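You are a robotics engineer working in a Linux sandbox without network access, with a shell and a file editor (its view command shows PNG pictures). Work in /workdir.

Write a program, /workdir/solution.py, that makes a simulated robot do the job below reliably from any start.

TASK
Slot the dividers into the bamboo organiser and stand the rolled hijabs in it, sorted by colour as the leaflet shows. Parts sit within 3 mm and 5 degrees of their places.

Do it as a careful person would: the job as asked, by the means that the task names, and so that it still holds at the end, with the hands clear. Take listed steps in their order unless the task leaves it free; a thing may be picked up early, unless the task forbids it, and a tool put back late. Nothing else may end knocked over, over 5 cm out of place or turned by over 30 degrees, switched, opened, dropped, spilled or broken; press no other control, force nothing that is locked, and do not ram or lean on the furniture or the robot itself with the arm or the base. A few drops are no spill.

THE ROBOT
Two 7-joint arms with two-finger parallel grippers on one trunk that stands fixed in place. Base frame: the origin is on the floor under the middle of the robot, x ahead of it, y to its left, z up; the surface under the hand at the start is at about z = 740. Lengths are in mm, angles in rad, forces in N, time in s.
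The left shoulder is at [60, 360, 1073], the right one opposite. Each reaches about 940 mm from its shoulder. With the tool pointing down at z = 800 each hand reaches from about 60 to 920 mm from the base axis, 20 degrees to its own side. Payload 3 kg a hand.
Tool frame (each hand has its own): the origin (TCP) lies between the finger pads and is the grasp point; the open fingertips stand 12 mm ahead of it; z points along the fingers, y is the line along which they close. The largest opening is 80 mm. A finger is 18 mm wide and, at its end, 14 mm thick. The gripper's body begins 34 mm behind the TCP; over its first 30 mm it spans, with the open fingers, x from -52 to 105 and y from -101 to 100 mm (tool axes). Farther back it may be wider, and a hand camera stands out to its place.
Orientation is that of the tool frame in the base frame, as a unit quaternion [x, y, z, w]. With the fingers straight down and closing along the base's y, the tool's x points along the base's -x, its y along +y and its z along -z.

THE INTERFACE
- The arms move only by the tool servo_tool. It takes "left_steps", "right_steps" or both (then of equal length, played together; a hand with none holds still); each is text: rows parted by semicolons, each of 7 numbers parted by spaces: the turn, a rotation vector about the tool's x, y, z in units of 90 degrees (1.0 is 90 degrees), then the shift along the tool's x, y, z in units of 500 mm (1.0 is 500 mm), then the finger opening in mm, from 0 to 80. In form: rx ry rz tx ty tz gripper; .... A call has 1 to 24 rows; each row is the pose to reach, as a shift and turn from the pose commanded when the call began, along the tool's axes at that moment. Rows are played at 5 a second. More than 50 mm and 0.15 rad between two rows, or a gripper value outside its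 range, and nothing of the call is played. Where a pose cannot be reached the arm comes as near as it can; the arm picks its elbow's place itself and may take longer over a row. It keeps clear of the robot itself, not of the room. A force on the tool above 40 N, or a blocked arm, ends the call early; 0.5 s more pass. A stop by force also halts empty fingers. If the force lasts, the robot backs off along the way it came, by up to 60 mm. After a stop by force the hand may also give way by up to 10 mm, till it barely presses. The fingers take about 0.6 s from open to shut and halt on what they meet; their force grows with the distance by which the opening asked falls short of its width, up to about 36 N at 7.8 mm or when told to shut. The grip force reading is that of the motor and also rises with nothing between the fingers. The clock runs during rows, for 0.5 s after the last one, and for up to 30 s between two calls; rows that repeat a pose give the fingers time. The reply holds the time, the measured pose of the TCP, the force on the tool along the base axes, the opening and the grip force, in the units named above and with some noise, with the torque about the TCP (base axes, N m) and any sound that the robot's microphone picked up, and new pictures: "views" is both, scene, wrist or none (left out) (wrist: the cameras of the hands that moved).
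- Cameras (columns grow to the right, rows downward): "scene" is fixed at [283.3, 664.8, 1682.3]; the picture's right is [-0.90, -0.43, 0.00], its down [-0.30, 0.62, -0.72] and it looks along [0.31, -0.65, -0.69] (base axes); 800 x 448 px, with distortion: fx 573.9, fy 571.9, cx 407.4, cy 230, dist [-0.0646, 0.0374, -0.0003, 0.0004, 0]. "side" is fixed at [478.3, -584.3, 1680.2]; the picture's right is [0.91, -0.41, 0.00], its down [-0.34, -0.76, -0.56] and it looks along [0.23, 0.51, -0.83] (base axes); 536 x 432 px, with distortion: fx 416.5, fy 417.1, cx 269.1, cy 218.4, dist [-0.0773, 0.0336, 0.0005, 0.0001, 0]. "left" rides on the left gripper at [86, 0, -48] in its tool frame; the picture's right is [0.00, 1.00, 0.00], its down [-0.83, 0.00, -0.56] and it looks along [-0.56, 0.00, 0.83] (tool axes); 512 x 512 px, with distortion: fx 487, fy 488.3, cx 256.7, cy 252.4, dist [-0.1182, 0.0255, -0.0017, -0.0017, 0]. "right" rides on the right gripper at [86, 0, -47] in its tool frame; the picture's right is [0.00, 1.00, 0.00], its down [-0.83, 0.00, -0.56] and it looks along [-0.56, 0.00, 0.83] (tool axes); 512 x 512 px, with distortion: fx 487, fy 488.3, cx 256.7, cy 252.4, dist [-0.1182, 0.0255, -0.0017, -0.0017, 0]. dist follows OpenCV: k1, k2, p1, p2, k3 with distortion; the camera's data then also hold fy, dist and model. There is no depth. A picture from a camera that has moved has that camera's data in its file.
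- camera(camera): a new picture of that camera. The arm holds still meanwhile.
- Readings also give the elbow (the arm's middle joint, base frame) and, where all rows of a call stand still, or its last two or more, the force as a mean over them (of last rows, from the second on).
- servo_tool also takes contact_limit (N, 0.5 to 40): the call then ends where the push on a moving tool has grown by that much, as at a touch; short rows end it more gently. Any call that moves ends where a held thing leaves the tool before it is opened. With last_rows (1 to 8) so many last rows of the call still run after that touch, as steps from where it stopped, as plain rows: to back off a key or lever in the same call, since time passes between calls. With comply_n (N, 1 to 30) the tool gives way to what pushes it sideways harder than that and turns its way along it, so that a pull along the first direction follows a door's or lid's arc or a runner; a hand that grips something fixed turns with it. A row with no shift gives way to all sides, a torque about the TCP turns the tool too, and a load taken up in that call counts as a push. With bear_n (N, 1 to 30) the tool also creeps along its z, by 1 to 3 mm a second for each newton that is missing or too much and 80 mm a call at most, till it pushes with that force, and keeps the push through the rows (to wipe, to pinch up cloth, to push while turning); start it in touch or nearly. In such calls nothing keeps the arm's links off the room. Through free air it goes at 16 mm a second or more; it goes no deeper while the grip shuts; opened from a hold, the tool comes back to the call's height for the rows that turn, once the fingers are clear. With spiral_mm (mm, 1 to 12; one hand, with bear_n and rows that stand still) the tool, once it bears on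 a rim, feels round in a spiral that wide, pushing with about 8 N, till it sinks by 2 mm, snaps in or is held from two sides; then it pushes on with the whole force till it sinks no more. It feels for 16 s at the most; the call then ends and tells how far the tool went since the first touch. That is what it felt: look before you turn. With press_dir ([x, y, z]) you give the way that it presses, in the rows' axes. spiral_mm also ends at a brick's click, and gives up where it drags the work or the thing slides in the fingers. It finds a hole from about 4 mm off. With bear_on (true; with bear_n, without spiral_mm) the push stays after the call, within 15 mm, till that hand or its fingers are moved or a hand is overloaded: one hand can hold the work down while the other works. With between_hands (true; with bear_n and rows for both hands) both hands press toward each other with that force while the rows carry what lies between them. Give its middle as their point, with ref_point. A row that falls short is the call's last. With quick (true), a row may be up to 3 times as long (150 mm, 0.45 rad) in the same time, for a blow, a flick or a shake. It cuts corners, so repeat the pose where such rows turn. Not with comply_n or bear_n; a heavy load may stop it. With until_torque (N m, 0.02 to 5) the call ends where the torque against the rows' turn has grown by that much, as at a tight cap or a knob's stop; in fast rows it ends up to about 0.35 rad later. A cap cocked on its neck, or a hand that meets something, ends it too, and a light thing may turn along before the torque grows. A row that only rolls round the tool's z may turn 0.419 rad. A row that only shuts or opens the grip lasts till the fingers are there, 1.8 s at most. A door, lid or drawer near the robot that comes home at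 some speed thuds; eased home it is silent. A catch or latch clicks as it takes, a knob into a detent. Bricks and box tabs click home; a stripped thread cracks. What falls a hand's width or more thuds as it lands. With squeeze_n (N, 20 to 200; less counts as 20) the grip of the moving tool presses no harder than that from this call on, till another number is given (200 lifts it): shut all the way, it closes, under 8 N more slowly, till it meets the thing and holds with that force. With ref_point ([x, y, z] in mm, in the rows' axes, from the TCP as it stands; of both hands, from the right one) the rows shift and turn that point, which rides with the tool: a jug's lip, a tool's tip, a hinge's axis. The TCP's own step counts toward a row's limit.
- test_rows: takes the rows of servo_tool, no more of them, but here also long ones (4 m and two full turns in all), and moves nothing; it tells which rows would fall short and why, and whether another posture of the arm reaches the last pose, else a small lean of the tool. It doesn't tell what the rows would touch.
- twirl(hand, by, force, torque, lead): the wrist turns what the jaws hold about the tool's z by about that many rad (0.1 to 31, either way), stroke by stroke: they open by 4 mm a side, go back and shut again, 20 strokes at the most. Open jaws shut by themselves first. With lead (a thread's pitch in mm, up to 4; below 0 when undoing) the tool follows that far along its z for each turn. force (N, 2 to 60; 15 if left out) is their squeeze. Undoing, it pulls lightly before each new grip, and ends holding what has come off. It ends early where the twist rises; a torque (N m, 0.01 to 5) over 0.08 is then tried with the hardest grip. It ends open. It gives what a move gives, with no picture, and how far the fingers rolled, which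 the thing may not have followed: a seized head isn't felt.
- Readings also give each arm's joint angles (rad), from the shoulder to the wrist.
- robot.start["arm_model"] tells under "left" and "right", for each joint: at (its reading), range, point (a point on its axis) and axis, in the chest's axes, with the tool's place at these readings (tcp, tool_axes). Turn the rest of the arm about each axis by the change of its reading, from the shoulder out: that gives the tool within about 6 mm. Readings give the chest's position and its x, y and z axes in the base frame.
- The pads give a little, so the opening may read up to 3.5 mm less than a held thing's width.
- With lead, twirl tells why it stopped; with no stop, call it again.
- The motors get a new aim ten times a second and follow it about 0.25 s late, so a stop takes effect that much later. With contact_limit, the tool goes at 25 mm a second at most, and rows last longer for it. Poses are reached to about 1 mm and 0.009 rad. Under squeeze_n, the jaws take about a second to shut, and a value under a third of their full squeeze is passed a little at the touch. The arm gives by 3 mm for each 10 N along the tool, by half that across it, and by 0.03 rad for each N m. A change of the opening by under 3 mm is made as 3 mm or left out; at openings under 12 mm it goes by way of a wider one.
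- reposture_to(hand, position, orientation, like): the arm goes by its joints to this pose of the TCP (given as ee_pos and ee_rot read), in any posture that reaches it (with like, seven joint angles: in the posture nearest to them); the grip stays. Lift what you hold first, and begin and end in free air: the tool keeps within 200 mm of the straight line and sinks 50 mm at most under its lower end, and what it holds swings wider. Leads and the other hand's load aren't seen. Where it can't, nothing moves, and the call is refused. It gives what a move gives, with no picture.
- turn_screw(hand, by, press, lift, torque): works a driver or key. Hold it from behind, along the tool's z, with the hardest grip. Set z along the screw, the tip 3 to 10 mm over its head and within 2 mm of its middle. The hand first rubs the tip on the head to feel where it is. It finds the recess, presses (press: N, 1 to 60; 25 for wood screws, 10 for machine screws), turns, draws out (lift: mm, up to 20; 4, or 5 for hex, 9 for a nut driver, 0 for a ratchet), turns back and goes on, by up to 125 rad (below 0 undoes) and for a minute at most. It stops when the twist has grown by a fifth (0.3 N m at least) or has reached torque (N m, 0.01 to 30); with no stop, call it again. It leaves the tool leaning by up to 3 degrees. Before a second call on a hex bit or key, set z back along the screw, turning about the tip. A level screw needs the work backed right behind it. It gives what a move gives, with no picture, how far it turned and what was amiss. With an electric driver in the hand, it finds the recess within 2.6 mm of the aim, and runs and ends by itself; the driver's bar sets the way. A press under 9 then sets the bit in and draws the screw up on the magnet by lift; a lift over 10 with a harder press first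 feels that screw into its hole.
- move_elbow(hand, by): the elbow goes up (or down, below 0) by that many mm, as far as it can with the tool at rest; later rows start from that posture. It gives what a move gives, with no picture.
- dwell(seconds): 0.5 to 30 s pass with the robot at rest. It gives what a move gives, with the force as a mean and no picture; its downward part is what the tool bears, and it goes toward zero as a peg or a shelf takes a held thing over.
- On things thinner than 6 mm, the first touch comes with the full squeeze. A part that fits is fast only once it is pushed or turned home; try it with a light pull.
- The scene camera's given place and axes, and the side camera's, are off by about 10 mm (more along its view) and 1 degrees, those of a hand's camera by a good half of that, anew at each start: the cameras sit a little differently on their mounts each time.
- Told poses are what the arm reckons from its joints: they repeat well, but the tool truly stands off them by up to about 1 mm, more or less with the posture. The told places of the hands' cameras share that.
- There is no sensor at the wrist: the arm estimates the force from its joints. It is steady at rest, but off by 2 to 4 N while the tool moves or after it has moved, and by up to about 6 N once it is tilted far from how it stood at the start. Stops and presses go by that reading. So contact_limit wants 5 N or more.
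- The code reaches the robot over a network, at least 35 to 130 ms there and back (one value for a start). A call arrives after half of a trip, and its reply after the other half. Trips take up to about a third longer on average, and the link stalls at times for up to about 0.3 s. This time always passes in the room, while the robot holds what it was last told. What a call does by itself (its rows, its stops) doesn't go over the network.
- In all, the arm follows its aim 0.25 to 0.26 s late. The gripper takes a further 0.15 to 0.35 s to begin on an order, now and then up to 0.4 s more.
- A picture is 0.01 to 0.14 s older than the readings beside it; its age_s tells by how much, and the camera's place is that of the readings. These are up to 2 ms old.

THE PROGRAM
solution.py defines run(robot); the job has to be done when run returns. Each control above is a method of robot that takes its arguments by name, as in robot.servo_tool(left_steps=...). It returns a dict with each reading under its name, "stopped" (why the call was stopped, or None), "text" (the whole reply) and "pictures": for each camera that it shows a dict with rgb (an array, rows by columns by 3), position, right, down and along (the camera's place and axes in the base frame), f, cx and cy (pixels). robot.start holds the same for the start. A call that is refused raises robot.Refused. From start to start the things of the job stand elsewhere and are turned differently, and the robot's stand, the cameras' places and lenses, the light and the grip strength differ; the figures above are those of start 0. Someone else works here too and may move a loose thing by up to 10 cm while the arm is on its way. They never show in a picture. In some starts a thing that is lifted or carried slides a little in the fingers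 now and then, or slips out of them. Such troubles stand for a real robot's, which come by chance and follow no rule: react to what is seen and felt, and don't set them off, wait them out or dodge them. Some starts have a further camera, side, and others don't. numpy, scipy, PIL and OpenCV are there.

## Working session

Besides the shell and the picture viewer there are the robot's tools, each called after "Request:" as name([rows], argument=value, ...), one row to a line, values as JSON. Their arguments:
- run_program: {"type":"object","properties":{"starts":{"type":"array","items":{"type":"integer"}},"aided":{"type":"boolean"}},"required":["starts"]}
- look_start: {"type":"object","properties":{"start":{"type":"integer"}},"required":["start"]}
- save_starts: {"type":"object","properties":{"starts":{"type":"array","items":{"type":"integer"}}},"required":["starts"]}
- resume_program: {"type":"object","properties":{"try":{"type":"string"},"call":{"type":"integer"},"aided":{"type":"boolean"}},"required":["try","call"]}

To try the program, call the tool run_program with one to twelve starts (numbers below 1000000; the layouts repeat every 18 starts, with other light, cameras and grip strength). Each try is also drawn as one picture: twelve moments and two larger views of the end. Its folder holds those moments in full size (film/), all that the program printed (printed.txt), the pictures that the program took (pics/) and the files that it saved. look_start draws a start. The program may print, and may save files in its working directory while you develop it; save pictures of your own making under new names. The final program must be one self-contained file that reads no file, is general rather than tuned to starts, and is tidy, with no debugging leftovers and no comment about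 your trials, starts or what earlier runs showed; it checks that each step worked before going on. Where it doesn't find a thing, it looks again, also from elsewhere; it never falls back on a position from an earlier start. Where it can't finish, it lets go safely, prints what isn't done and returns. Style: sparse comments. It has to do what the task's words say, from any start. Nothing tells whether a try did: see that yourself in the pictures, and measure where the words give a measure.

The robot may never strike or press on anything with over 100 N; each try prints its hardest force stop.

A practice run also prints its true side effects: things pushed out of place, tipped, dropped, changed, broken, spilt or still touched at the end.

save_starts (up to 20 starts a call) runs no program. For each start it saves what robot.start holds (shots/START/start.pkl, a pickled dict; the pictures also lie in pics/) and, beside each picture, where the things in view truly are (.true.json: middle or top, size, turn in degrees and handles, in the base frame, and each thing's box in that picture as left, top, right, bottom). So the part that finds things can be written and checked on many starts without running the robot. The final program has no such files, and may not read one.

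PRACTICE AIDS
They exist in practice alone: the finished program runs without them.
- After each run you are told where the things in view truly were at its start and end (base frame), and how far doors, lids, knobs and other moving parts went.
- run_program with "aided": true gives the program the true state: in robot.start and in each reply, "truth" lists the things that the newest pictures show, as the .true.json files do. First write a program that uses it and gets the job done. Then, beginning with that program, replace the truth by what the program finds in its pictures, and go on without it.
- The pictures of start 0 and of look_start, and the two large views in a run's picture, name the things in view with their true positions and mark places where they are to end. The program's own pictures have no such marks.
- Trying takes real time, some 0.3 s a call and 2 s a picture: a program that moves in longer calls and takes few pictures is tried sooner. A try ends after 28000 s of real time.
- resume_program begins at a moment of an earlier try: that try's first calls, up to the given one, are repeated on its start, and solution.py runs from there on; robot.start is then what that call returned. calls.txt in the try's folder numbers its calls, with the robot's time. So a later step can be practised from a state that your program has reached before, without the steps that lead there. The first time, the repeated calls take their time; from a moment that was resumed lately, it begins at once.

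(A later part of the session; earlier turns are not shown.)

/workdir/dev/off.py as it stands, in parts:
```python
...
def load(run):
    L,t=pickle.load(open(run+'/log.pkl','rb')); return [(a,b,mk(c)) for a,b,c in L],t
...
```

```bash
cd /workdir; grep -B12 -A14 "wasn't found" runs/023_start109/dbg.txt | cut -c1-70 | paste - - | cut -c1-150; echo; grep -B10 -A12 "right down" runs/023_start103/dbg.txt | grep -v look | cut -c1-100; echo; grep -B6 -A8 "seen standing" runs/023_start105/dbg.txt | cut -c1-100; echo; for s in 106 107 109 111; do grep -B3 -A12 "slipped" runs/023_start$s/dbg.txt | grep -E "!!|slipped|fallen|hover" | cut -c1-200; done; python3 - <<'E'
import pickle,numpy as np
for s in (106,107,109,111):
    C=pickle.load(open(f'/workdir/runs/023_start{s}/calls.pkl','rb'))
    for i,c in enumerate(C):
        if c[8] and 'left the tool' in c[8]: print(s,c[0],c[3],c[8][:20],np.round(c[5]),'from',np.round(C[i-1][5]),round(c[1]-C[i-1][1],1))
E
```

```text
  #26 look right call 63 spot [ 0.4 -0.5  0.1  2.7  0.2  0.7 -0.3]	   hold 0.97 122
   entry (np.float64(0.5017433155843076), np.float64(0.137740545237003	  #27 look left call 67 spot [ 0.3  0.6  0.3  1.7 -0.2  0.9 -0.9]
  #28 look right call 68 spot [ 0.4 -0.5  0.1  2.7  0.2  0.7 -0.3]	   seated 0.94 218 [0.  0.1 0.6 0.  0.1 0.3]
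  #29 look left call 71 view [ 0.4  0.6  0.   1.4 -0.   1.1  0.4]	  #30 look left call 73 view [ 0.3  0.5  0.   1.5 -0.   1.1  0.4]
  #31 look right call 76 view [ 0.4  0.7  0.1  1.3 -0.1  1.1  0.5]	  #32 look left call 79 view [ 0.2  0.4 -0.   1.7  0.   1.   0.1]
  #33 look right call 82 view [ 0.3  0.5  0.   1.6 -0.   1.   0.3]	  #34 look right call 84 view [ 0.1  0.4 -0.   1.8  0.   1.   0.1]
  NOTE slot (True,) it wasn't found	  #35 look right call 88 view [0.3 0.6 0.2 1.3 0.1 1.7 0.5]
  #36 look left call 91 view [ 0.5  0.7  0.1  1.  -0.   1.4  1.3]	  #37 look left call 93 view [ 0.3  0.7  0.2  1.1 -0.   1.5  0.4]
  #38 look left call 95 view [ 0.2  0.3  0.2  1.8 -0.1  1.   0.2]	  #39 look left call 97 view [ 0.   0.7  0.3  1.  -0.2  1.4 -1.2]
  #40 look left call 99 view [ 0.1  0.7  0.2  1.  -0.2  1.5 -1. ]	   seated 0.0 0 [ 0.   2.  16.   0.   3.4  0. ]
  #41 look left call 101 view [0.4 0.7 0.2 1.1 0.1 1.7 0.6]	  #42 look left call 103 pinch [ 0.2  1.   0.3  1.1 -0.3  1.  -1.1]
   hover left 0.66 106 -16.0 6	  #43 look left call 113 spot [ 0.2  0.5  0.4  1.9 -0.3  0.8 -0.8]
  #44 look right call 114 spot [ 0.4 -0.6  0.1  2.8  0.2  0.7 -0.3]	   hold 0.98 126
   off [-2.4 -0.3 -5.6 -0.1  2.7  0.2]	

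   hold 0.97 130
   off [ 0.   0.1  1.1  0.2  0.1 -0.1]
   hold 0.98 120
   entry (np.float64(0.23988841480924744), np.float64(0.1249546497319779))
   seated 0.74 275 [0.  0.2 6.  0.  0.3 0. ]
  NOTE slot (True,) it isn't right down in its grooves
   seated 0.94 604 [0.  0.7 0.1 0.  0.1 0. ]
   hover left 0.64 102 16.0 -6

  #64 look left call 170 spot [ 0.3  0.1  0.1  2.1  0.3  0.9 -1.3]
   seated 0.91 128 [0.  0.5 0.5 0.  0.1 0.2]
  #65 look right call 173 fetch_roll [ 0.2  0.2 -0.   2.3  0.   0.6 -0.4]
  #66 look right call 179 set_down [ 0.5  0.6  0.1  1.6 -0.1  0.9 -0.2]
  #67 look right call 187 view [0.4 0.4 0.  1.5 0.2 1.6 0.4]
   ERR green right 0.01 0.41 -0.3 0.3 0.53 1.33 0.7 -0.71 -0.71 -0.7
  NOTE _dstand ('green',) it isn't seen standing in its cell
  #68 look right call 191 view [0.4 0.4 0.  1.5 0.2 1.6 0.4]
  #69 look left call 194 fetch_roll [ 0.3  0.6  0.2  1.7 -0.2  0.9 -0.2]
  #70 look left call 200 set_down [ 0.3  0.6  0.2  1.7 -0.2  0.9 -0.2]
  #71 look left call 209 view [0.5 0.7 0.2 1.1 0.1 1.7 0.7]
   placed green 0.5100281446828299
   ERR green left -0.31 0.02 -0.42 -0.19 0.46 0.22 -0.7 -0.71 -0.71 0.7
  #72 look left call 211 fetch_roll [ 0.4 -0.1  0.2  2.8  0.   0.5 -0.3]
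  #73 look left call 217 set_down [ 0.4  0.7  0.2  1.5 -0.1  1.  -0.1]

  NOTE _dstand ('black',) it slipped out of the fingers
   hover right 0.92 72 0.0 3
  NOTE slot (False,) it slipped out of the fingers
   hover right 0.9 72 0.0 0
   hover right 0.89 72 0.0 0
  NOTE slot (False,) it slipped out of the fingers
   hover right 0.97 72 0.0 0
  NOTE _dstand ('brown',) it slipped out of the fingers
  NOTE _dstand ('orange',) it slipped out of the fingers
  NOTE _dstand ('brown',) it slipped out of the fingers
106 427 Roll stopped in row 4 (ri [533. -60. 932.] from [532. -60. 821.] 27.9
107 104 Divider stopped in row 1 (ri [ 796. -209.  836.] from [ 796. -209.  824.] 0.8
107 158 Divider stopped in row 3 (ri [ 829. -210.  824.] from [636.  -6. 803.] 28.6
109 455 Roll stopped in row 6 (ri [ 623. -164.  930.] from [533.   9. 822.] 20.5
111 284 Roll stopped in row 4 (le [ 404. -238.  932.] from [627. 124. 820.] 15.3
111 415 Roll stopped in row 4 (ri [ 695. -181.  932.] from [568.  55. 821.] 17.5
```

```bash
cd /workdir && ls dev && cat mk.sh && wc -l dev/p*.py && cat dev/p0_geom.py
```

```text
cal.pkl
cal0.pkl
cam0.py
col.pkl
d.sh
dbg.py
drop.py
e.sh
e1.py
e2.py
e3.py
e4.py
errs.py
exD.py
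exR.py
kin.py
leaf.py
lib0.py
mont.py
off.py
p0_geom.py
p1_vision.py
p1b_fallen.py
p2_arm.py
p3_scene.py
p4_job.py
st.py
t1.py
t10.py
t11.py
t12.py
t13.py
t14.py
t15.py
t16.py
t17.py
t2.py
t20.py
t21.py
t22.py
t23.py
t24.py
t3.py
t4.py
t5.py
t6.py
t7.py
t8.py
t9.py
t_geo.py
t_tray.py
tops.pkl
v.py
v1_job.py.txt
cd /workdir/dev; cat p0_geom.py p1_vision.py p1b_fallen.py p2_arm.py p3_scene.py p4_job.py $1 > ../solution.py; python3 -m py_compile ../solution.py && wc -l ../solution.py
  241 dev/p0_geom.py
  371 dev/p1_vision.py
  193 dev/p1b_fallen.py
  223 dev/p2_arm.py
  134 dev/p3_scene.py
  723 dev/p4_job.py
 1885 total
"""Slots the dividers into the bamboo organiser and stands the rolled hijabs in it by colour."""
import itertools

import cv2
import numpy as np
from scipy import ndimage
from scipy.optimize import least_squares, linear_sum_assignment
from scipy.spatial.transform import Rotation

TABLE = 740.0
TRAY_HALF = np.array([134.0, 102.0, 32.0])
WALL, FLOOR = 6.0, 5.0
RIM = TABLE + 2 * TRAY_HALF[2]
LONG_HALF = np.array([127.0, 2.0, 29.0])
SHORT_HALF = np.array([95.0, 2.0, 29.0])
ROLL_HALF = np.array([24.0, 24.0, 46.0])
LONG_GROOVES = (32.0, -32.0)
SHORT_GROOVES = (-64.0, 0.0, 64.0)
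SPIRAL_PITCH = 5.8
TRAVEL = 950.0

# The leaflet's plan, from the back row to the row by the label, each from left to right.
PLAN = (('green', 'teal', 'blue', 'purple'),
        ('yellow', 'orange', 'red', 'pink'),
        ('white', 'tan', 'brown', 'black'))
COLOURS = {'green': (88, 110, 66), 'teal': (49, 99, 97), 'blue': (46, 59, 92), 'purple': (98, 67, 105),
           'yellow': (184, 149, 52), 'orange': (135, 70, 38), 'red': (122, 44, 48), 'pink': (155, 106, 112),
           'white': (182, 179, 172), 'tan': (167, 141, 107), 'brown': (85, 59, 44), 'black': (48, 47, 47)}


# ---------------------------------------------------------------- geometry

def shift(x=0.0, y=0.0, z=0.0):
    T = np.eye(4)
    T[:3, 3] = x, y, z
    return T


def turn(axis, degrees):
    i, j = {'x': (1, 2), 'y': (2, 0), 'z': (0, 1)}[axis]
    c, s = np.cos(np.radians(degrees)), np.sin(np.radians(degrees))
    T = np.eye(4)
    T[i, i], T[i, j], T[j, i], T[j, j] = c, -s, s, c
    return T


def twist(v):
    T = shift(*v[:3])
    T[:3, :3] = cv2.Rodrigues(np.array(v[3:], float))[0]
    return T


def untwist(T):
    return np.r_[T[:3, 3], Rotation.from_matrix(T[:3, :3]).as_rotvec()]


def inv(T):
    return np.linalg.inv(T)


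def carry(T, points):
    return np.asarray(points, float) @ T[:3, :3].T + T[:3, 3]


def unit(v):
    return v / np.maximum(np.linalg.norm(v, axis=-1, keepdims=True), 1e-9)


def heading(T):
    return np.degrees(np.arctan2(T[1, 0], T[0, 0]))


def wrap(degrees, period=360.0):
    return (degrees + period / 2) % period - period / 2


def raised(pose, by):
    return shift(z=by) @ pose


def at_height(pose, z):
    return raised(pose, z - pose[2, 3])


def backed(pose, by):
    return pose @ shift(z=-by)


def slant(pose):
    """How far a tool is from pointing straight down, in degrees."""
    return np.degrees(np.arccos(np.clip(-pose[2, 2], -1, 1)))


def apart(A, B):
    """Distance in mm and angle in degrees between two poses."""
    v = untwist(inv(A) @ B)
    return np.linalg.norm(v[:3]), np.degrees(np.linalg.norm(v[3:]))


class Solid:
    """A box, or a cylinder about its z, with its origin in the middle."""

    def __init__(self, pose, half, is_round=False):
        self.pose, self.half, self.is_round = pose, np.array(half, float), is_round

    @property
    def at(self):
        return self.pose[:3, 3]

    @property
    def lowest(self):
        return self.at[2] - np.abs(self.pose[2, :3]) @ self.half

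    def distance(self, points):
        p = np.abs(carry(inv(self.pose), points))
        if self.is_round:
            p = np.stack([np.hypot(p[..., 0], p[..., 1]), p[..., 2]], -1)
        d = p - self.half[-p.shape[-1]:]
        return np.linalg.norm(np.maximum(d, 0), axis=-1) + np.minimum(d.max(-1), 0)

    def hides(self, eye, points, grow=0.0):
        back = inv(self.pose)
        start = carry(back, eye)
        ray = carry(back, points) - start + 1e-9
        half = self.half + grow
        a, b = (-half - start) / ray, (half - start) / ray
        enter, leave = np.minimum(a, b), np.maximum(a, b)
        if self.is_round:
            square = (ray[:, :2] ** 2).sum(1)
            middle = -(ray[:, :2] @ start[:2]) / square
            gap = middle ** 2 - (start[:2] @ start[:2] - half[0] ** 2) / square
            root = np.where(gap > 0, np.sqrt(np.abs(gap)), -1.0)
            enter[:, 0], leave[:, 0] = middle - root, middle + root
        return np.maximum(enter.max(1), 0) < np.minimum(leave.min(1), 1)


def along_lines(lines, spacing):
    """Points and tangents spread over line segments."""
    points, tangents = [], []
    for a, b in np.asarray(lines, float):
        n = max(2, int(np.linalg.norm(b - a) / spacing))
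        points.append(a + (b - a) * ((np.arange(n) + 0.5) / n)[:, None])
        tangents.append(np.tile(unit(b - a), (n, 1)))
    return np.vstack(points), np.vstack(tangents)


# ---------------------------------------------------------------- pictures

class View:
    """A picture with its camera's place, as told and as corrected."""

    def __init__(self, picture):
        self.rgb = np.asarray(picture['rgb'], np.float32)
        self.focal = np.array([picture['f'], picture.get('fy', picture['f'])])
        self.centre = np.array([picture['cx'], picture['cy']])
        self.dist = np.array(picture.get('dist', np.zeros(5)), float)
        self.told = shift(*picture['position'])
        axes = np.array([picture['right'], picture['down'], picture['along']]).T
        self.told[:3, :3] = Rotation.from_matrix(axes).as_matrix()
        self.pose = self.told
        self.blockers = []

    @property
    def eye(self):
        return self.pose[:3, 3]

    def project(self, points, pose=None):
        pose = self.pose if pose is None else pose
        q = (np.asarray(points, float) - pose[:3, 3]) @ pose[:3, :3]
        depth = np.maximum(q[..., 2], 1e-3)
        x, y = np.clip(q[..., 0] / depth, -1.2, 1.2), np.clip(q[..., 1] / depth, -1.2, 1.2)
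        k1, k2, p1, p2, k3 = self.dist
        r = x * x + y * y
        bent = [x * k + 2 * p1 * x * y + p2 * (r + 2 * x * x),
                y * k + 2 * p2 * x * y + p1 * (r + 2 * y * y)]
        return np.stack(bent, -1) * self.focal + self.centre

    def rays(self, pixels):
        K = np.array([[self.focal[0], 0, self.centre[0]], [0, self.focal[1], self.centre[1]], [0, 0, 1]])
        flat = cv2.undistortPoints(np.array(pixels, float).reshape(-1, 1, 2), K, self.dist).reshape(-1, 2)
        return unit(np.c_[flat, np.ones(len(flat))] @ self.pose[:3, :3].T)

    def on_level(self, pixels, z):
        rays = self.rays(pixels)
        return self.eye + rays * (z - self.eye[2]) / np.minimum(rays[:, 2:], -0.2)

    def inside(self, pixels, border=3):
        size = np.array(self.rgb.shape[1::-1])
        return ((pixels >= border) & (pixels <= size - 1 - border)).all(-1)

    def sees(self, points, others=(), border=6):
        points = np.atleast_2d(points)
        seen = self.inside(self.project(points), border)
        for solid in [*self.blockers, *others]:
            seen &= ~solid.hides(self.eye, points, 1.5)
        return seen

    def sample(self, pixels, image=None):
        image = self.rgb if image is None else image
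        flat = np.asarray(pixels, np.float32).reshape(len(pixels), -1, 2)
        values = cv2.remap(image, flat[..., 0], flat[..., 1], cv2.INTER_LINEAR, borderMode=cv2.BORDER_REPLICATE)
        return values.reshape(np.shape(pixels)[:-1] + image.shape[2:])

    def flatten(self, plane, xs, ys):
        """The picture redrawn on a plane's grid (rows follow ys), and where it has data."""
        x, y = np.meshgrid(xs, ys)
        points = carry(plane, np.stack([x, y, 0 * x], -1))
        pixels = self.project(points)
        valid = self.inside(pixels)
        for solid in self.blockers:
            valid[valid] = ~solid.hides(self.eye, points[valid], 1.5)
        return self.sample(pixels), valid

    def normals(self, points, tangents):
        pixels = self.project(points)
        along = unit(self.project(points + 0.2 * tangents) - pixels)
        return pixels, np.stack([-along[:, 1], along[:, 0]], -1)

    def edge_profiles(self, pixels, normals, reach):
        """Edge strength at half-pixel steps across each of the given edge points."""
        steps = np.arange(-reach - 2.5, reach + 2.6, 0.5)
        sideways = np.stack([normals[:, 1], -normals[:, 0]], -1)
        grid = (pixels[:, None, None] + steps[:, None, None] * normals[:, None, None]
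                + np.arange(-2, 3)[:, None] * sideways[:, None, None])
        colour = self.sample(grid).mean(2)
        slope = ndimage.gaussian_filter1d(colour, 1.3, axis=1, order=1)
        level = ndimage.gaussian_filter1d(colour.mean(2), 4, axis=1)
        return steps[5:-5], (np.linalg.norm(slope, axis=2) * 100 / (level + 40))[:, 5:-5]

    def find_edges(self, points, tangents, reach):
        """For each model point: the edge's pixel, its normal, and whether one was found."""
        pixels, normals = self.normals(points, tangents)
        steps, strength = self.edge_profiles(pixels, normals, reach)
        inner = strength[:, 1:-1]
        peaks = (inner >= strength[:, :-2]) & (inner > strength[:, 2:]) & (inner > 1.2)
        merit = np.where(peaks, np.sqrt(inner) * np.exp(-(steps[1:-1] / reach) ** 2), 0)
        rows, best = np.arange(len(points)), merit.argmax(1) + 1
        a, b, c = (strength[rows, best + k] for k in (-1, 0, 1))
        offset = steps[best] + 0.25 * np.clip((a - c) / np.minimum(a - 2 * b + c, -1e-6), -1, 1)
        return pixels + offset[:, None] * normals, normals, merit.max(1) > 0
```

```bash
cd /workdir && cat dev/p1_vision.py
```

```text
# ---------------------------------------------------------------- the things

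class Tray(Solid):
    """x runs along the rows and the label is on the -y wall."""

    def __init__(self, pose, dividers=()):
        super().__init__(pose, TRAY_HALF)
        self.dividers = list(dividers)

    def edges(self, eye):
        hx, hy, hz = TRAY_HALF
        lines = []
        for s, inset in itertools.product((-1, 1), (0, WALL)):
            lines += [[(9 - hx, s * (hy - inset), hz), (hx - 9, s * (hy - inset), hz)],
                      [(s * (hx - inset), 9 - hy, hz), (s * (hx - inset), hy - 9, hz)]]
        return along_lines(lines, 5)

    def parts(self):
        hx, hy, hz = TRAY_HALF
        boxes = [(shift(0, s * (hy - WALL / 2)), (hx, WALL / 2, hz)) for s in (-1, 1)]
        boxes += [(shift(s * (hx - WALL / 2)), (WALL / 2, hy, hz)) for s in (-1, 1)]
        boxes += [(shift(z=FLOOR / 2 - hz), (hx, hy, FLOOR / 2))]
        return [Solid(self.pose @ place, half) for place, half in boxes + self.dividers]

    def covers(self, point, margin=0.0):
        return bool((np.abs(carry(inv(self.pose), point)[:2]) < TRAY_HALF[:2] + margin).all())


class Divider(Solid):
    """x runs along it; a long one has its notches on top, a short one below."""

    def __init__(self, pose, is_long):
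        super().__init__(pose, LONG_HALF if is_long else SHORT_HALF)
        self.is_long, self.racked = is_long, False
        self.notches = sorted(SHORT_GROOVES if is_long else LONG_GROOVES)
        self.notched_edge = 1 if is_long else -1

    def edges(self, eye):
        hx, hy, hz = self.half
        eye = carry(inv(self.pose), eye)
        near = hy if eye[1] > 0 else -hy
        lines = []
        for edge, y in itertools.product((-1, 1), (-hy, hy)):
            cuts = [-hx - 2, *(self.notches if edge == self.notched_edge else ()), hx + 2]
            if edge * eye[2] > hz or (y == near and abs(eye[1]) > 15):
                lines += [[(a + 6, y, edge * hz), (b - 6, y, edge * hz)] for a, b in zip(cuts, cuts[1:])]
        points, tangents = along_lines(lines or [[(-hx, near, 0), (hx, near, 0)]], 5)
        if abs(eye[1]) > 25:
            lines = [[(x, near, 5 - hz), (x, near, hz - 3)] for x in (-hx, hx)]
            lines += [[(n + x, near, self.notched_edge), (n + x, near, self.notched_edge * (hz - 5))]
                      for n in self.notches for x in (-2.5, 2.5)]
            more = along_lines(lines, 3)
        else:
            ends = [-hx, hx] + [n + x for n in self.notches for x in (-4.7, 4.7) if self.is_long]
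            more = along_lines([[(x, -0.9, hz), (x, 0.9, hz)] for x in ends], 0.3)
        return np.vstack([points, more[0]]), np.vstack([tangents, more[1]])


class Roll(Solid):
    def __init__(self, pose):
        super().__init__(pose, ROLL_HALF, True)
        self.shades, self.trail, self.colour, self.seen_in = [], [], None, 0

    @property
    def top(self):
        return carry(self.pose, (0, 0, ROLL_HALF[2]))

    @property
    def stands(self):
        """Whether it has been seen from several sides at one place, as only a standing roll is."""
        return len(self.trail) > 1 and np.ptp(self.trail, axis=0).max() < 6

    def edges(self, eye):
        """Its outline and the two edges of its band."""
        eye = carry(inv(self.pose), eye)
        facing = np.arctan2(eye[1], eye[0])
        half_seen = np.arccos(24 / max(np.hypot(*eye[:2]), 25))
        rims = [(23.3 * np.cos(a), 23.3 * np.sin(a)) for a in (facing - half_seen, facing + half_seen)]
        parts = [along_lines([[(*rim, 6 * s), (*rim, 42 * s)] for rim in rims for s in (-1, 1)], 3)]
        for radius, z in ((22.8, -45.5), (24.3, -2.4), (24.3, 2.4), (22.8, 45.5)):
            reach = np.pi if abs(z) > 40 and eye[2] / z > 1 else 0.85 * half_seen
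            a = facing + span(reach, 0.13)
            parts.append((np.c_[radius * np.cos(a), radius * np.sin(a), z + 0 * a], np.c_[-np.sin(a), np.cos(a), 0 * a]))
        return tuple(np.vstack(part) for part in zip(*parts))


# ---------------------------------------------------------------- fitting edges

def visible_edges(view, thing, others):
    points, tangents = thing.edges(view.eye)
    seen = view.sees(carry(thing.pose, points), others)
    return points[seen], tangents[seen]


def search_edges(views, thing, ranges, others=()):
    """Moves the thing to the best of a grid of small offsets; ranges: {twist index: values}."""
    offsets = np.array(list(itertools.product(*ranges.values())), np.float32)
    score = np.zeros(len(offsets))
    for view in views:
        points, tangents = visible_edges(view, thing, others)
        if len(points) < 5:
            continue
        pixels, normals = view.normals(carry(thing.pose, points), tangents @ thing.pose[:3, :3].T)
        slopes = [((view.project(carry(thing.pose @ twist(np.eye(6)[k] * 1e-3), points)) - pixels)
                   * normals).sum(1) * 1e3 for k in ranges]
        moved = offsets @ np.array(slopes, np.float32)
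        reach = min(np.ceil(np.abs(moved).max()), 120)
        strength = np.sqrt(np.minimum(view.edge_profiles(pixels, normals, reach)[1], 6))
        index = np.clip(np.rint(2 * (moved + reach)), 0, strength.shape[1] - 1).astype(np.int32)
        score += strength[np.arange(len(points)), index].sum(1)
    score *= 1 - 0.015 * ((offsets / (np.abs(offsets).max(0) + 1e-9)) ** 2).sum(1)
    step = np.zeros(6)
    step[list(ranges)] = offsets[score.argmax()]
    thing.pose = thing.pose @ twist(step)


def match_edges(view, thing, others, reach):
    points, tangents = visible_edges(view, thing, others)
    if not len(points):
        return points, np.zeros((0, 2)), np.zeros((0, 2)), np.zeros(0, bool)
    return (points, *view.find_edges(carry(thing.pose, points), tangents @ thing.pose[:3, :3].T, reach))


def edge_gaps(view, pose, match, camera=None):
    points, pixels, normals, found = match
    return ((view.project(carry(pose, points), camera) - pixels) * normals).sum(1)[found]


def tempered(gaps):
    """Residuals whose squares give little weight to outliers."""
    return np.sign(gaps) * np.sqrt(np.log1p(gaps ** 2))


def fit_edges(views, thing, slack, others=(), reaches=(3.5, 2.5)):
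    """Refines the thing's pose; slack is its leeway per twist index (0: fixed).

    Returns the share of its visible outline that the pictures bear out, and how much was visible."""
    slack = np.array(slack, float)
    first, x = thing.pose, np.zeros(6)
    for reach in reaches:
        matches = [match_edges(view, thing, others, reach) for view in views]

        def gaps(x):
            return np.concatenate([edge_gaps(v, first @ twist(x * slack), m) for v, m in zip(views, matches)])

        x = least_squares(lambda x: np.r_[tempered(gaps(x) / 0.6), x], x, max_nfev=25).x
        thing.pose = first @ twist(x * slack)
    visible = sum(len(m[0]) for m in matches)
    return (np.abs(gaps(x)) < 1.2).sum() / max(visible, 1), visible


def span(half, step):
    return np.arange(-round(half / step), round(half / step) + 1) * step


FLAT = (5, 5, 0, 0, 0, 0.05)


def calibrate(whole, partial, tray):
    """Where a hand's camera truly sits, from views of the whole tray and of parts of it.

    Also gives the least share of the rim that agrees in a view of the whole."""
    views = whole + partial
    copies = [Tray(tray.pose) for _ in views]

    def poses(x):
        return tray.pose @ twist([x[0], x[1], 0, 0, 0, x[2] / 100]), twist(x[3:] * [5, 5, 7, 0.009, 0.009, 0.009])

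    def gaps(x):
        pose, mount = poses(x)
        seen = np.concatenate([edge_gaps(v, pose, m, v.told @ mount) for v, m in zip(views, matches)])
        return np.r_[tempered(seen), 1.5 * x[3:]]

    x = np.zeros(9)
    for wide, used in ((15, whole), (6, views), (3, views)):
        grid = span(wide, wide / 10)
        for view, copy in zip(used, copies):
            search_edges([view], copy, {0: grid, 1: grid, 2: grid[::2] * (view in whole),
                                        5: span(wide / 500, wide / 1500)})
            fit_edges([view], copy, (3, 3, 3, 0.004, 0.004, 0.02))
        matches = [match_edges(view, copy, (), 2.5) for view, copy in zip(used, copies)]
        x = least_squares(gaps, x).x
        pose, mount = poses(x)
        for view, copy in zip(views, copies):
            view.pose, copy.pose = view.told @ mount, pose
    tray.pose = pose
    return mount, min((np.abs(edge_gaps(v, pose, m)) < 2).sum() / max(len(m[0]), 1) for v, m in zip(whole, matches))


# ---------------------------------------------------------------- finding things

def yellowness(rgb):
    return np.log((rgb[..., 0] + rgb[..., 1]) / 2 + 8) - np.log(rgb[..., 2] + 8)


def edge_vectors(rgb, blur):
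    """A picture's edges as doubled-angle vectors, which near length 1 where they are strong."""
    level = cv2.GaussianBlur(np.log(rgb + 30), (0, 0), blur)
    gx, gy = cv2.Sobel(level, cv2.CV_32F, 1, 0), cv2.Sobel(level, cv2.CV_32F, 0, 1)
    field = np.dstack([(gx * gx - gy * gy).sum(2), (2 * gx * gy).sum(2)])
    size = np.sqrt(np.linalg.norm(field, axis=2, keepdims=True)) + 1e-6
    return field / size / (size + 0.5)


def edge_field(views, xs, ys, blur, weight=lambda flat: 1):
    """The edges at the rim's height, averaged over the views."""
    total, count = np.zeros((len(ys), len(xs), 2), np.float32), np.zeros((len(ys), len(xs)), np.float32)
    for view in views:
        flat, valid = view.flatten(shift(z=RIM), xs, ys)
        total += edge_vectors(flat, blur) * (valid * weight(flat))[..., None]
        count += valid
    return total / np.maximum(count, 1.5 if len(views) > 1 else 1)[..., None]


def scan_lines(field, xs, ys, yaws, lines):
    """Best score and heading at each grid point for a pattern of (axis, along, across, half length, weight)."""
    res = xs[1] - xs[0]
    h, w = field.shape[:2]
    size = int(np.hypot(h, w))
    best, best_yaw = np.full((h, w), -1, np.float32), np.zeros((h, w), np.float32)
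    for yaw in yaws:
        M = cv2.getRotationMatrix2D((w / 2, h / 2), float(yaw), 1)
        M[:, 2] += (size - w) / 2, (size - h) / 2
        double = np.radians(2 * yaw)
        turned = cv2.warpAffine(field @ np.float32([-np.cos(double), -np.sin(double)]), M, (size, size))
        score, sums = np.zeros_like(turned), {}
        for axis, along, across, half, weight in lines:
            if (axis, half) not in sums:
                n = 2 * int(half / res) + 1
                sums[axis, half] = cv2.blur(turned, (1, n) if axis else (n, 1)) * (-1 if axis else 1)
            move = (along, across) if axis else (across, along)
            score += weight * np.roll(sums[axis, half], [-int(round(v / res)) for v in move], (0, 1))
        score = cv2.warpAffine(score, M, (w, h), flags=cv2.INTER_LINEAR | cv2.WARP_INVERSE_MAP)
        best_yaw[score > best] = yaw
        best = np.maximum(best, score)
    return best, best_yaw


def find_tray(views):
    xs, ys = np.arange(200, 1000, 3.0), np.arange(-500, 500, 3.0)

    def wood(flat):
        return np.clip(3 * (cv2.dilate(yellowness(flat), np.ones((3, 3))) - 0.3), 0.1, 1)

    hx, hy = TRAY_HALF[:2] - WALL / 2
    lines = [(0, 0, s * hy, hx, 0.25) for s in (-1, 1)] + [(1, 0, s * hx, hy, 0.25) for s in (-1, 1)]
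    field = cv2.GaussianBlur(edge_field(views, xs, ys, 0.5, wood), (0, 0), 1)
    score, yaw = scan_lines(field, xs, ys, np.arange(0, 180, 1.5), lines)
    i, j = np.unravel_index(score.argmax(), score.shape)
    return Tray(shift(xs[j], ys[i], TABLE + TRAY_HALF[2]) @ turn('z', yaw[i, j])), score[i, j]


def label_evidence(views, tray, others):
    """For the -y and the +y wall: how unlike bamboo the label's place is; None where unseen."""
    evidence = []
    for half_turn in (0, 180):
        wall = tray.pose @ turn('z', half_turn) @ shift(0, -TRAY_HALF[1] - 1, 3)
        patches = [carry(wall, [(x, 0, z) for x in xs for z in (-6, -3, 0, 3, 6)])
                   for xs in (range(-30, 31, 4), [*range(-90, -50, 4), *range(50, 90, 4)])]
        values = []
        for view in views:
            facing = unit(view.eye - wall[:3, 3]) @ -wall[:3, 1]
            seen = [p[view.sees(p, others)] for p in patches]
            if facing > 0.15 and min(map(len, seen)) > 25:
                label, beside = (np.median(yellowness(view.sample(view.project(p)))) for p in seen)
                values.append(beside - label)
        evidence.append(np.median(values) if values else None)
    return evidence


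def find_racked(views, is_long, taken, others):
    """Dividers of one kind that stand across the table, clear of the taken places."""
    xs, ys = np.arange(560, 1000, 1.0), np.arange(-480, 480, 1.0)
    half = (LONG_HALF if is_long else SHORT_HALF)[0]
    lines = [(0, 0, s * 2, half - 2, 0.5) for s in (-1, 1)] + [(0, 0, s * 6, half - 2, -0.15) for s in (-1, 1)]
    lines += [(0, e * (half + 8), s * 2, 6, -0.05) for s in (-1, 1) for e in (-1, 1)]
    field = edge_field(views, xs, ys, 0.6)
    grid = np.stack([*np.meshgrid(xs, ys), np.full(field.shape[:2], RIM - 5)], -1)
    for solid in taken:
        field[solid.distance(grid) < 12] = 0
    score, yaw = scan_lines(field, xs, ys, np.arange(55, 126, 1.0), lines)
    candidates, found = [], []
    for _ in range(8):
        i, j = np.unravel_index(score.argmax(), score.shape)
        candidates.append(Divider(shift(xs[j], ys[i], RIM - LONG_HALF[2]) @ turn('z', yaw[i, j]), is_long))
        score[(np.abs(carry(inv(candidates[-1].pose), grid)[..., :2]) < (half, 14)).all(-1)] = -1
    for divider in sorted(candidates, key=lambda d: d.at[0]):
        search_edges(views, divider, {0: span(12, 0.5), 1: span(1.5, 0.5)}, others + found)
        share, visible = fit_edges(views, divider, FLAT, others + found)
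        ends = carry(divider.pose, [(x, 0, LONG_HALF[2]) for x in (-half, half)])
        whole = np.any([view.inside(view.project(ends)) for view in views], 0).all()
        if share > 0.75 and visible > 80 and whole and all(d.distance(divider.at) > 20 for d in found):
            divider.racked = True
            found.append(divider)
    return found


def spiral_match(flat, res):
    """How well each pixel of a flattened picture does as the middle of a roll's spiral."""
    grey = np.log(flat.max(2) + 6)
    ripple = cv2.GaussianBlur(grey, (0, 0), 0.5 / res) - cv2.GaussianBlur(grey, (0, 0), 2.0 / res)
    typical = np.sqrt(cv2.GaussianBlur(ripple ** 2, (0, 0), 3.0 / res))
    ripple /= typical + 0.004
    x, y = np.meshgrid(span(20, res), span(20, res))
    radius = np.hypot(x, y)
    disc = (radius < 19.5) & (radius > 2)
    phase = 2 * np.pi * radius / SPIRAL_PITCH - np.arctan2(y, x)
    parts = [cv2.filter2D(ripple, -1, (disc * wave(phase) / disc.sum()).astype(np.float32))
             for wave in (np.cos, np.sin)]
    return np.hypot(*parts) * np.sqrt(2)


def shade(rgb):
    level = np.log(np.asarray(rgb, float) + 8)
    mean = level.mean(-1, keepdims=True)
    return np.concatenate([level - mean, mean / 4], -1)


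def find_tops(view, z):
    """The spirals of standing rolls at about this height: (position, shade)."""
    corners = view.on_level([(0, 0), (511, 0), (0, 511), (511, 511)], z)[:, :2]
    low, high = np.clip([corners.min(0), corners.max(0)], view.eye[:2] - 450, view.eye[:2] + 450)
    res = 0.5 if view.eye[2] - z < 160 else 1.0
    xs, ys = (np.arange(a - 20, b + 20, res) for a, b in zip(low, high))
    flat, valid = view.flatten(shift(z=z), xs, ys)
    n = int(15 / res)
    whole = cv2.erode(valid.astype(np.uint8), np.ones((2 * n + 1, 2 * n + 1)), borderValue=0)
    match = spiral_match(flat, res)
    tops = []
    for i, j in np.argwhere((match == cv2.dilate(match, np.ones((3 * n, 3 * n)))) & (match * whole > 0.45)):
        near = match[i - 1:i + 2, j - 1:j + 2]
        di, dj = (0.5 * (a - c) / min(a - 2 * b + c, -1e-6) for a, b, c in (near[:, 1], near[1]))
        patch = flat[i - n:i + n + 1, j - n:j + n + 1].reshape(-1, 3)
        tops.append((np.array([xs[j] + dj * res, ys[i] + di * res, z]), shade(patch.mean(0))))
    return tops


def find_leaflet(pairs):
    """The leaflet's leaning face as a slab, from its print seen in pairs of views."""
    sift, points = cv2.SIFT_create(1500), []
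    for a, b in pairs:
        (keys_a, desc_a), (keys_b, desc_b) = (sift.detectAndCompute(v.rgb.mean(2).astype(np.uint8), None)
                                              for v in (a, b))
        if min(len(keys_a), len(keys_b)) < 2:
            continue
        for m, n in cv2.BFMatcher().knnMatch(desc_a, desc_b, 2):
            if m.distance < 0.75 * n.distance:
                rays = np.c_[a.rays(keys_a[m.queryIdx].pt)[0], -b.rays(keys_b[m.trainIdx].pt)[0]]
                depth = np.linalg.lstsq(rays, b.eye - a.eye, rcond=None)[0]
                if np.linalg.norm(rays @ depth - b.eye + a.eye) < 2 and -rays[:, 0] @ rays[:, 1] < 0.99:
                    points.append(a.eye + depth[0] * rays[:, 0])
    points = np.array(points).reshape(-1, 3)
    points = points[(points[:, 2] > TABLE + 10) & (np.abs(points[:, 0] - 950) < 250)]
    if len(points) < 20:
        return None
    design = np.c_[np.ones(len(points)), points[:, 1], points[:, 2] - TABLE]
    best, random = np.zeros(len(points), bool), np.random.default_rng(0)
    for _ in range(400):
        three = random.choice(len(points), 3, replace=False)
        plane = np.linalg.lstsq(design[three], points[three, 0], rcond=None)[0]
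        near = np.abs(design @ plane - points[:, 0]) < 2.5
        if abs(plane[1]) < 0.6 and 0.1 < plane[2] < 1.2 and near.sum() > best.sum():
            best = near
    if best.sum() < 20:
        return None
    foot, sideways, back = np.linalg.lstsq(design[best], points[best, 0], rcond=None)[0]
    pose = (shift(foot, 0, TABLE) @ turn('z', -np.degrees(np.arctan(sideways)))
            @ turn('y', np.degrees(np.arctan(back / np.hypot(1, sideways)))) @ shift(50))
    return Solid(pose, (50, 1000, 400))
```

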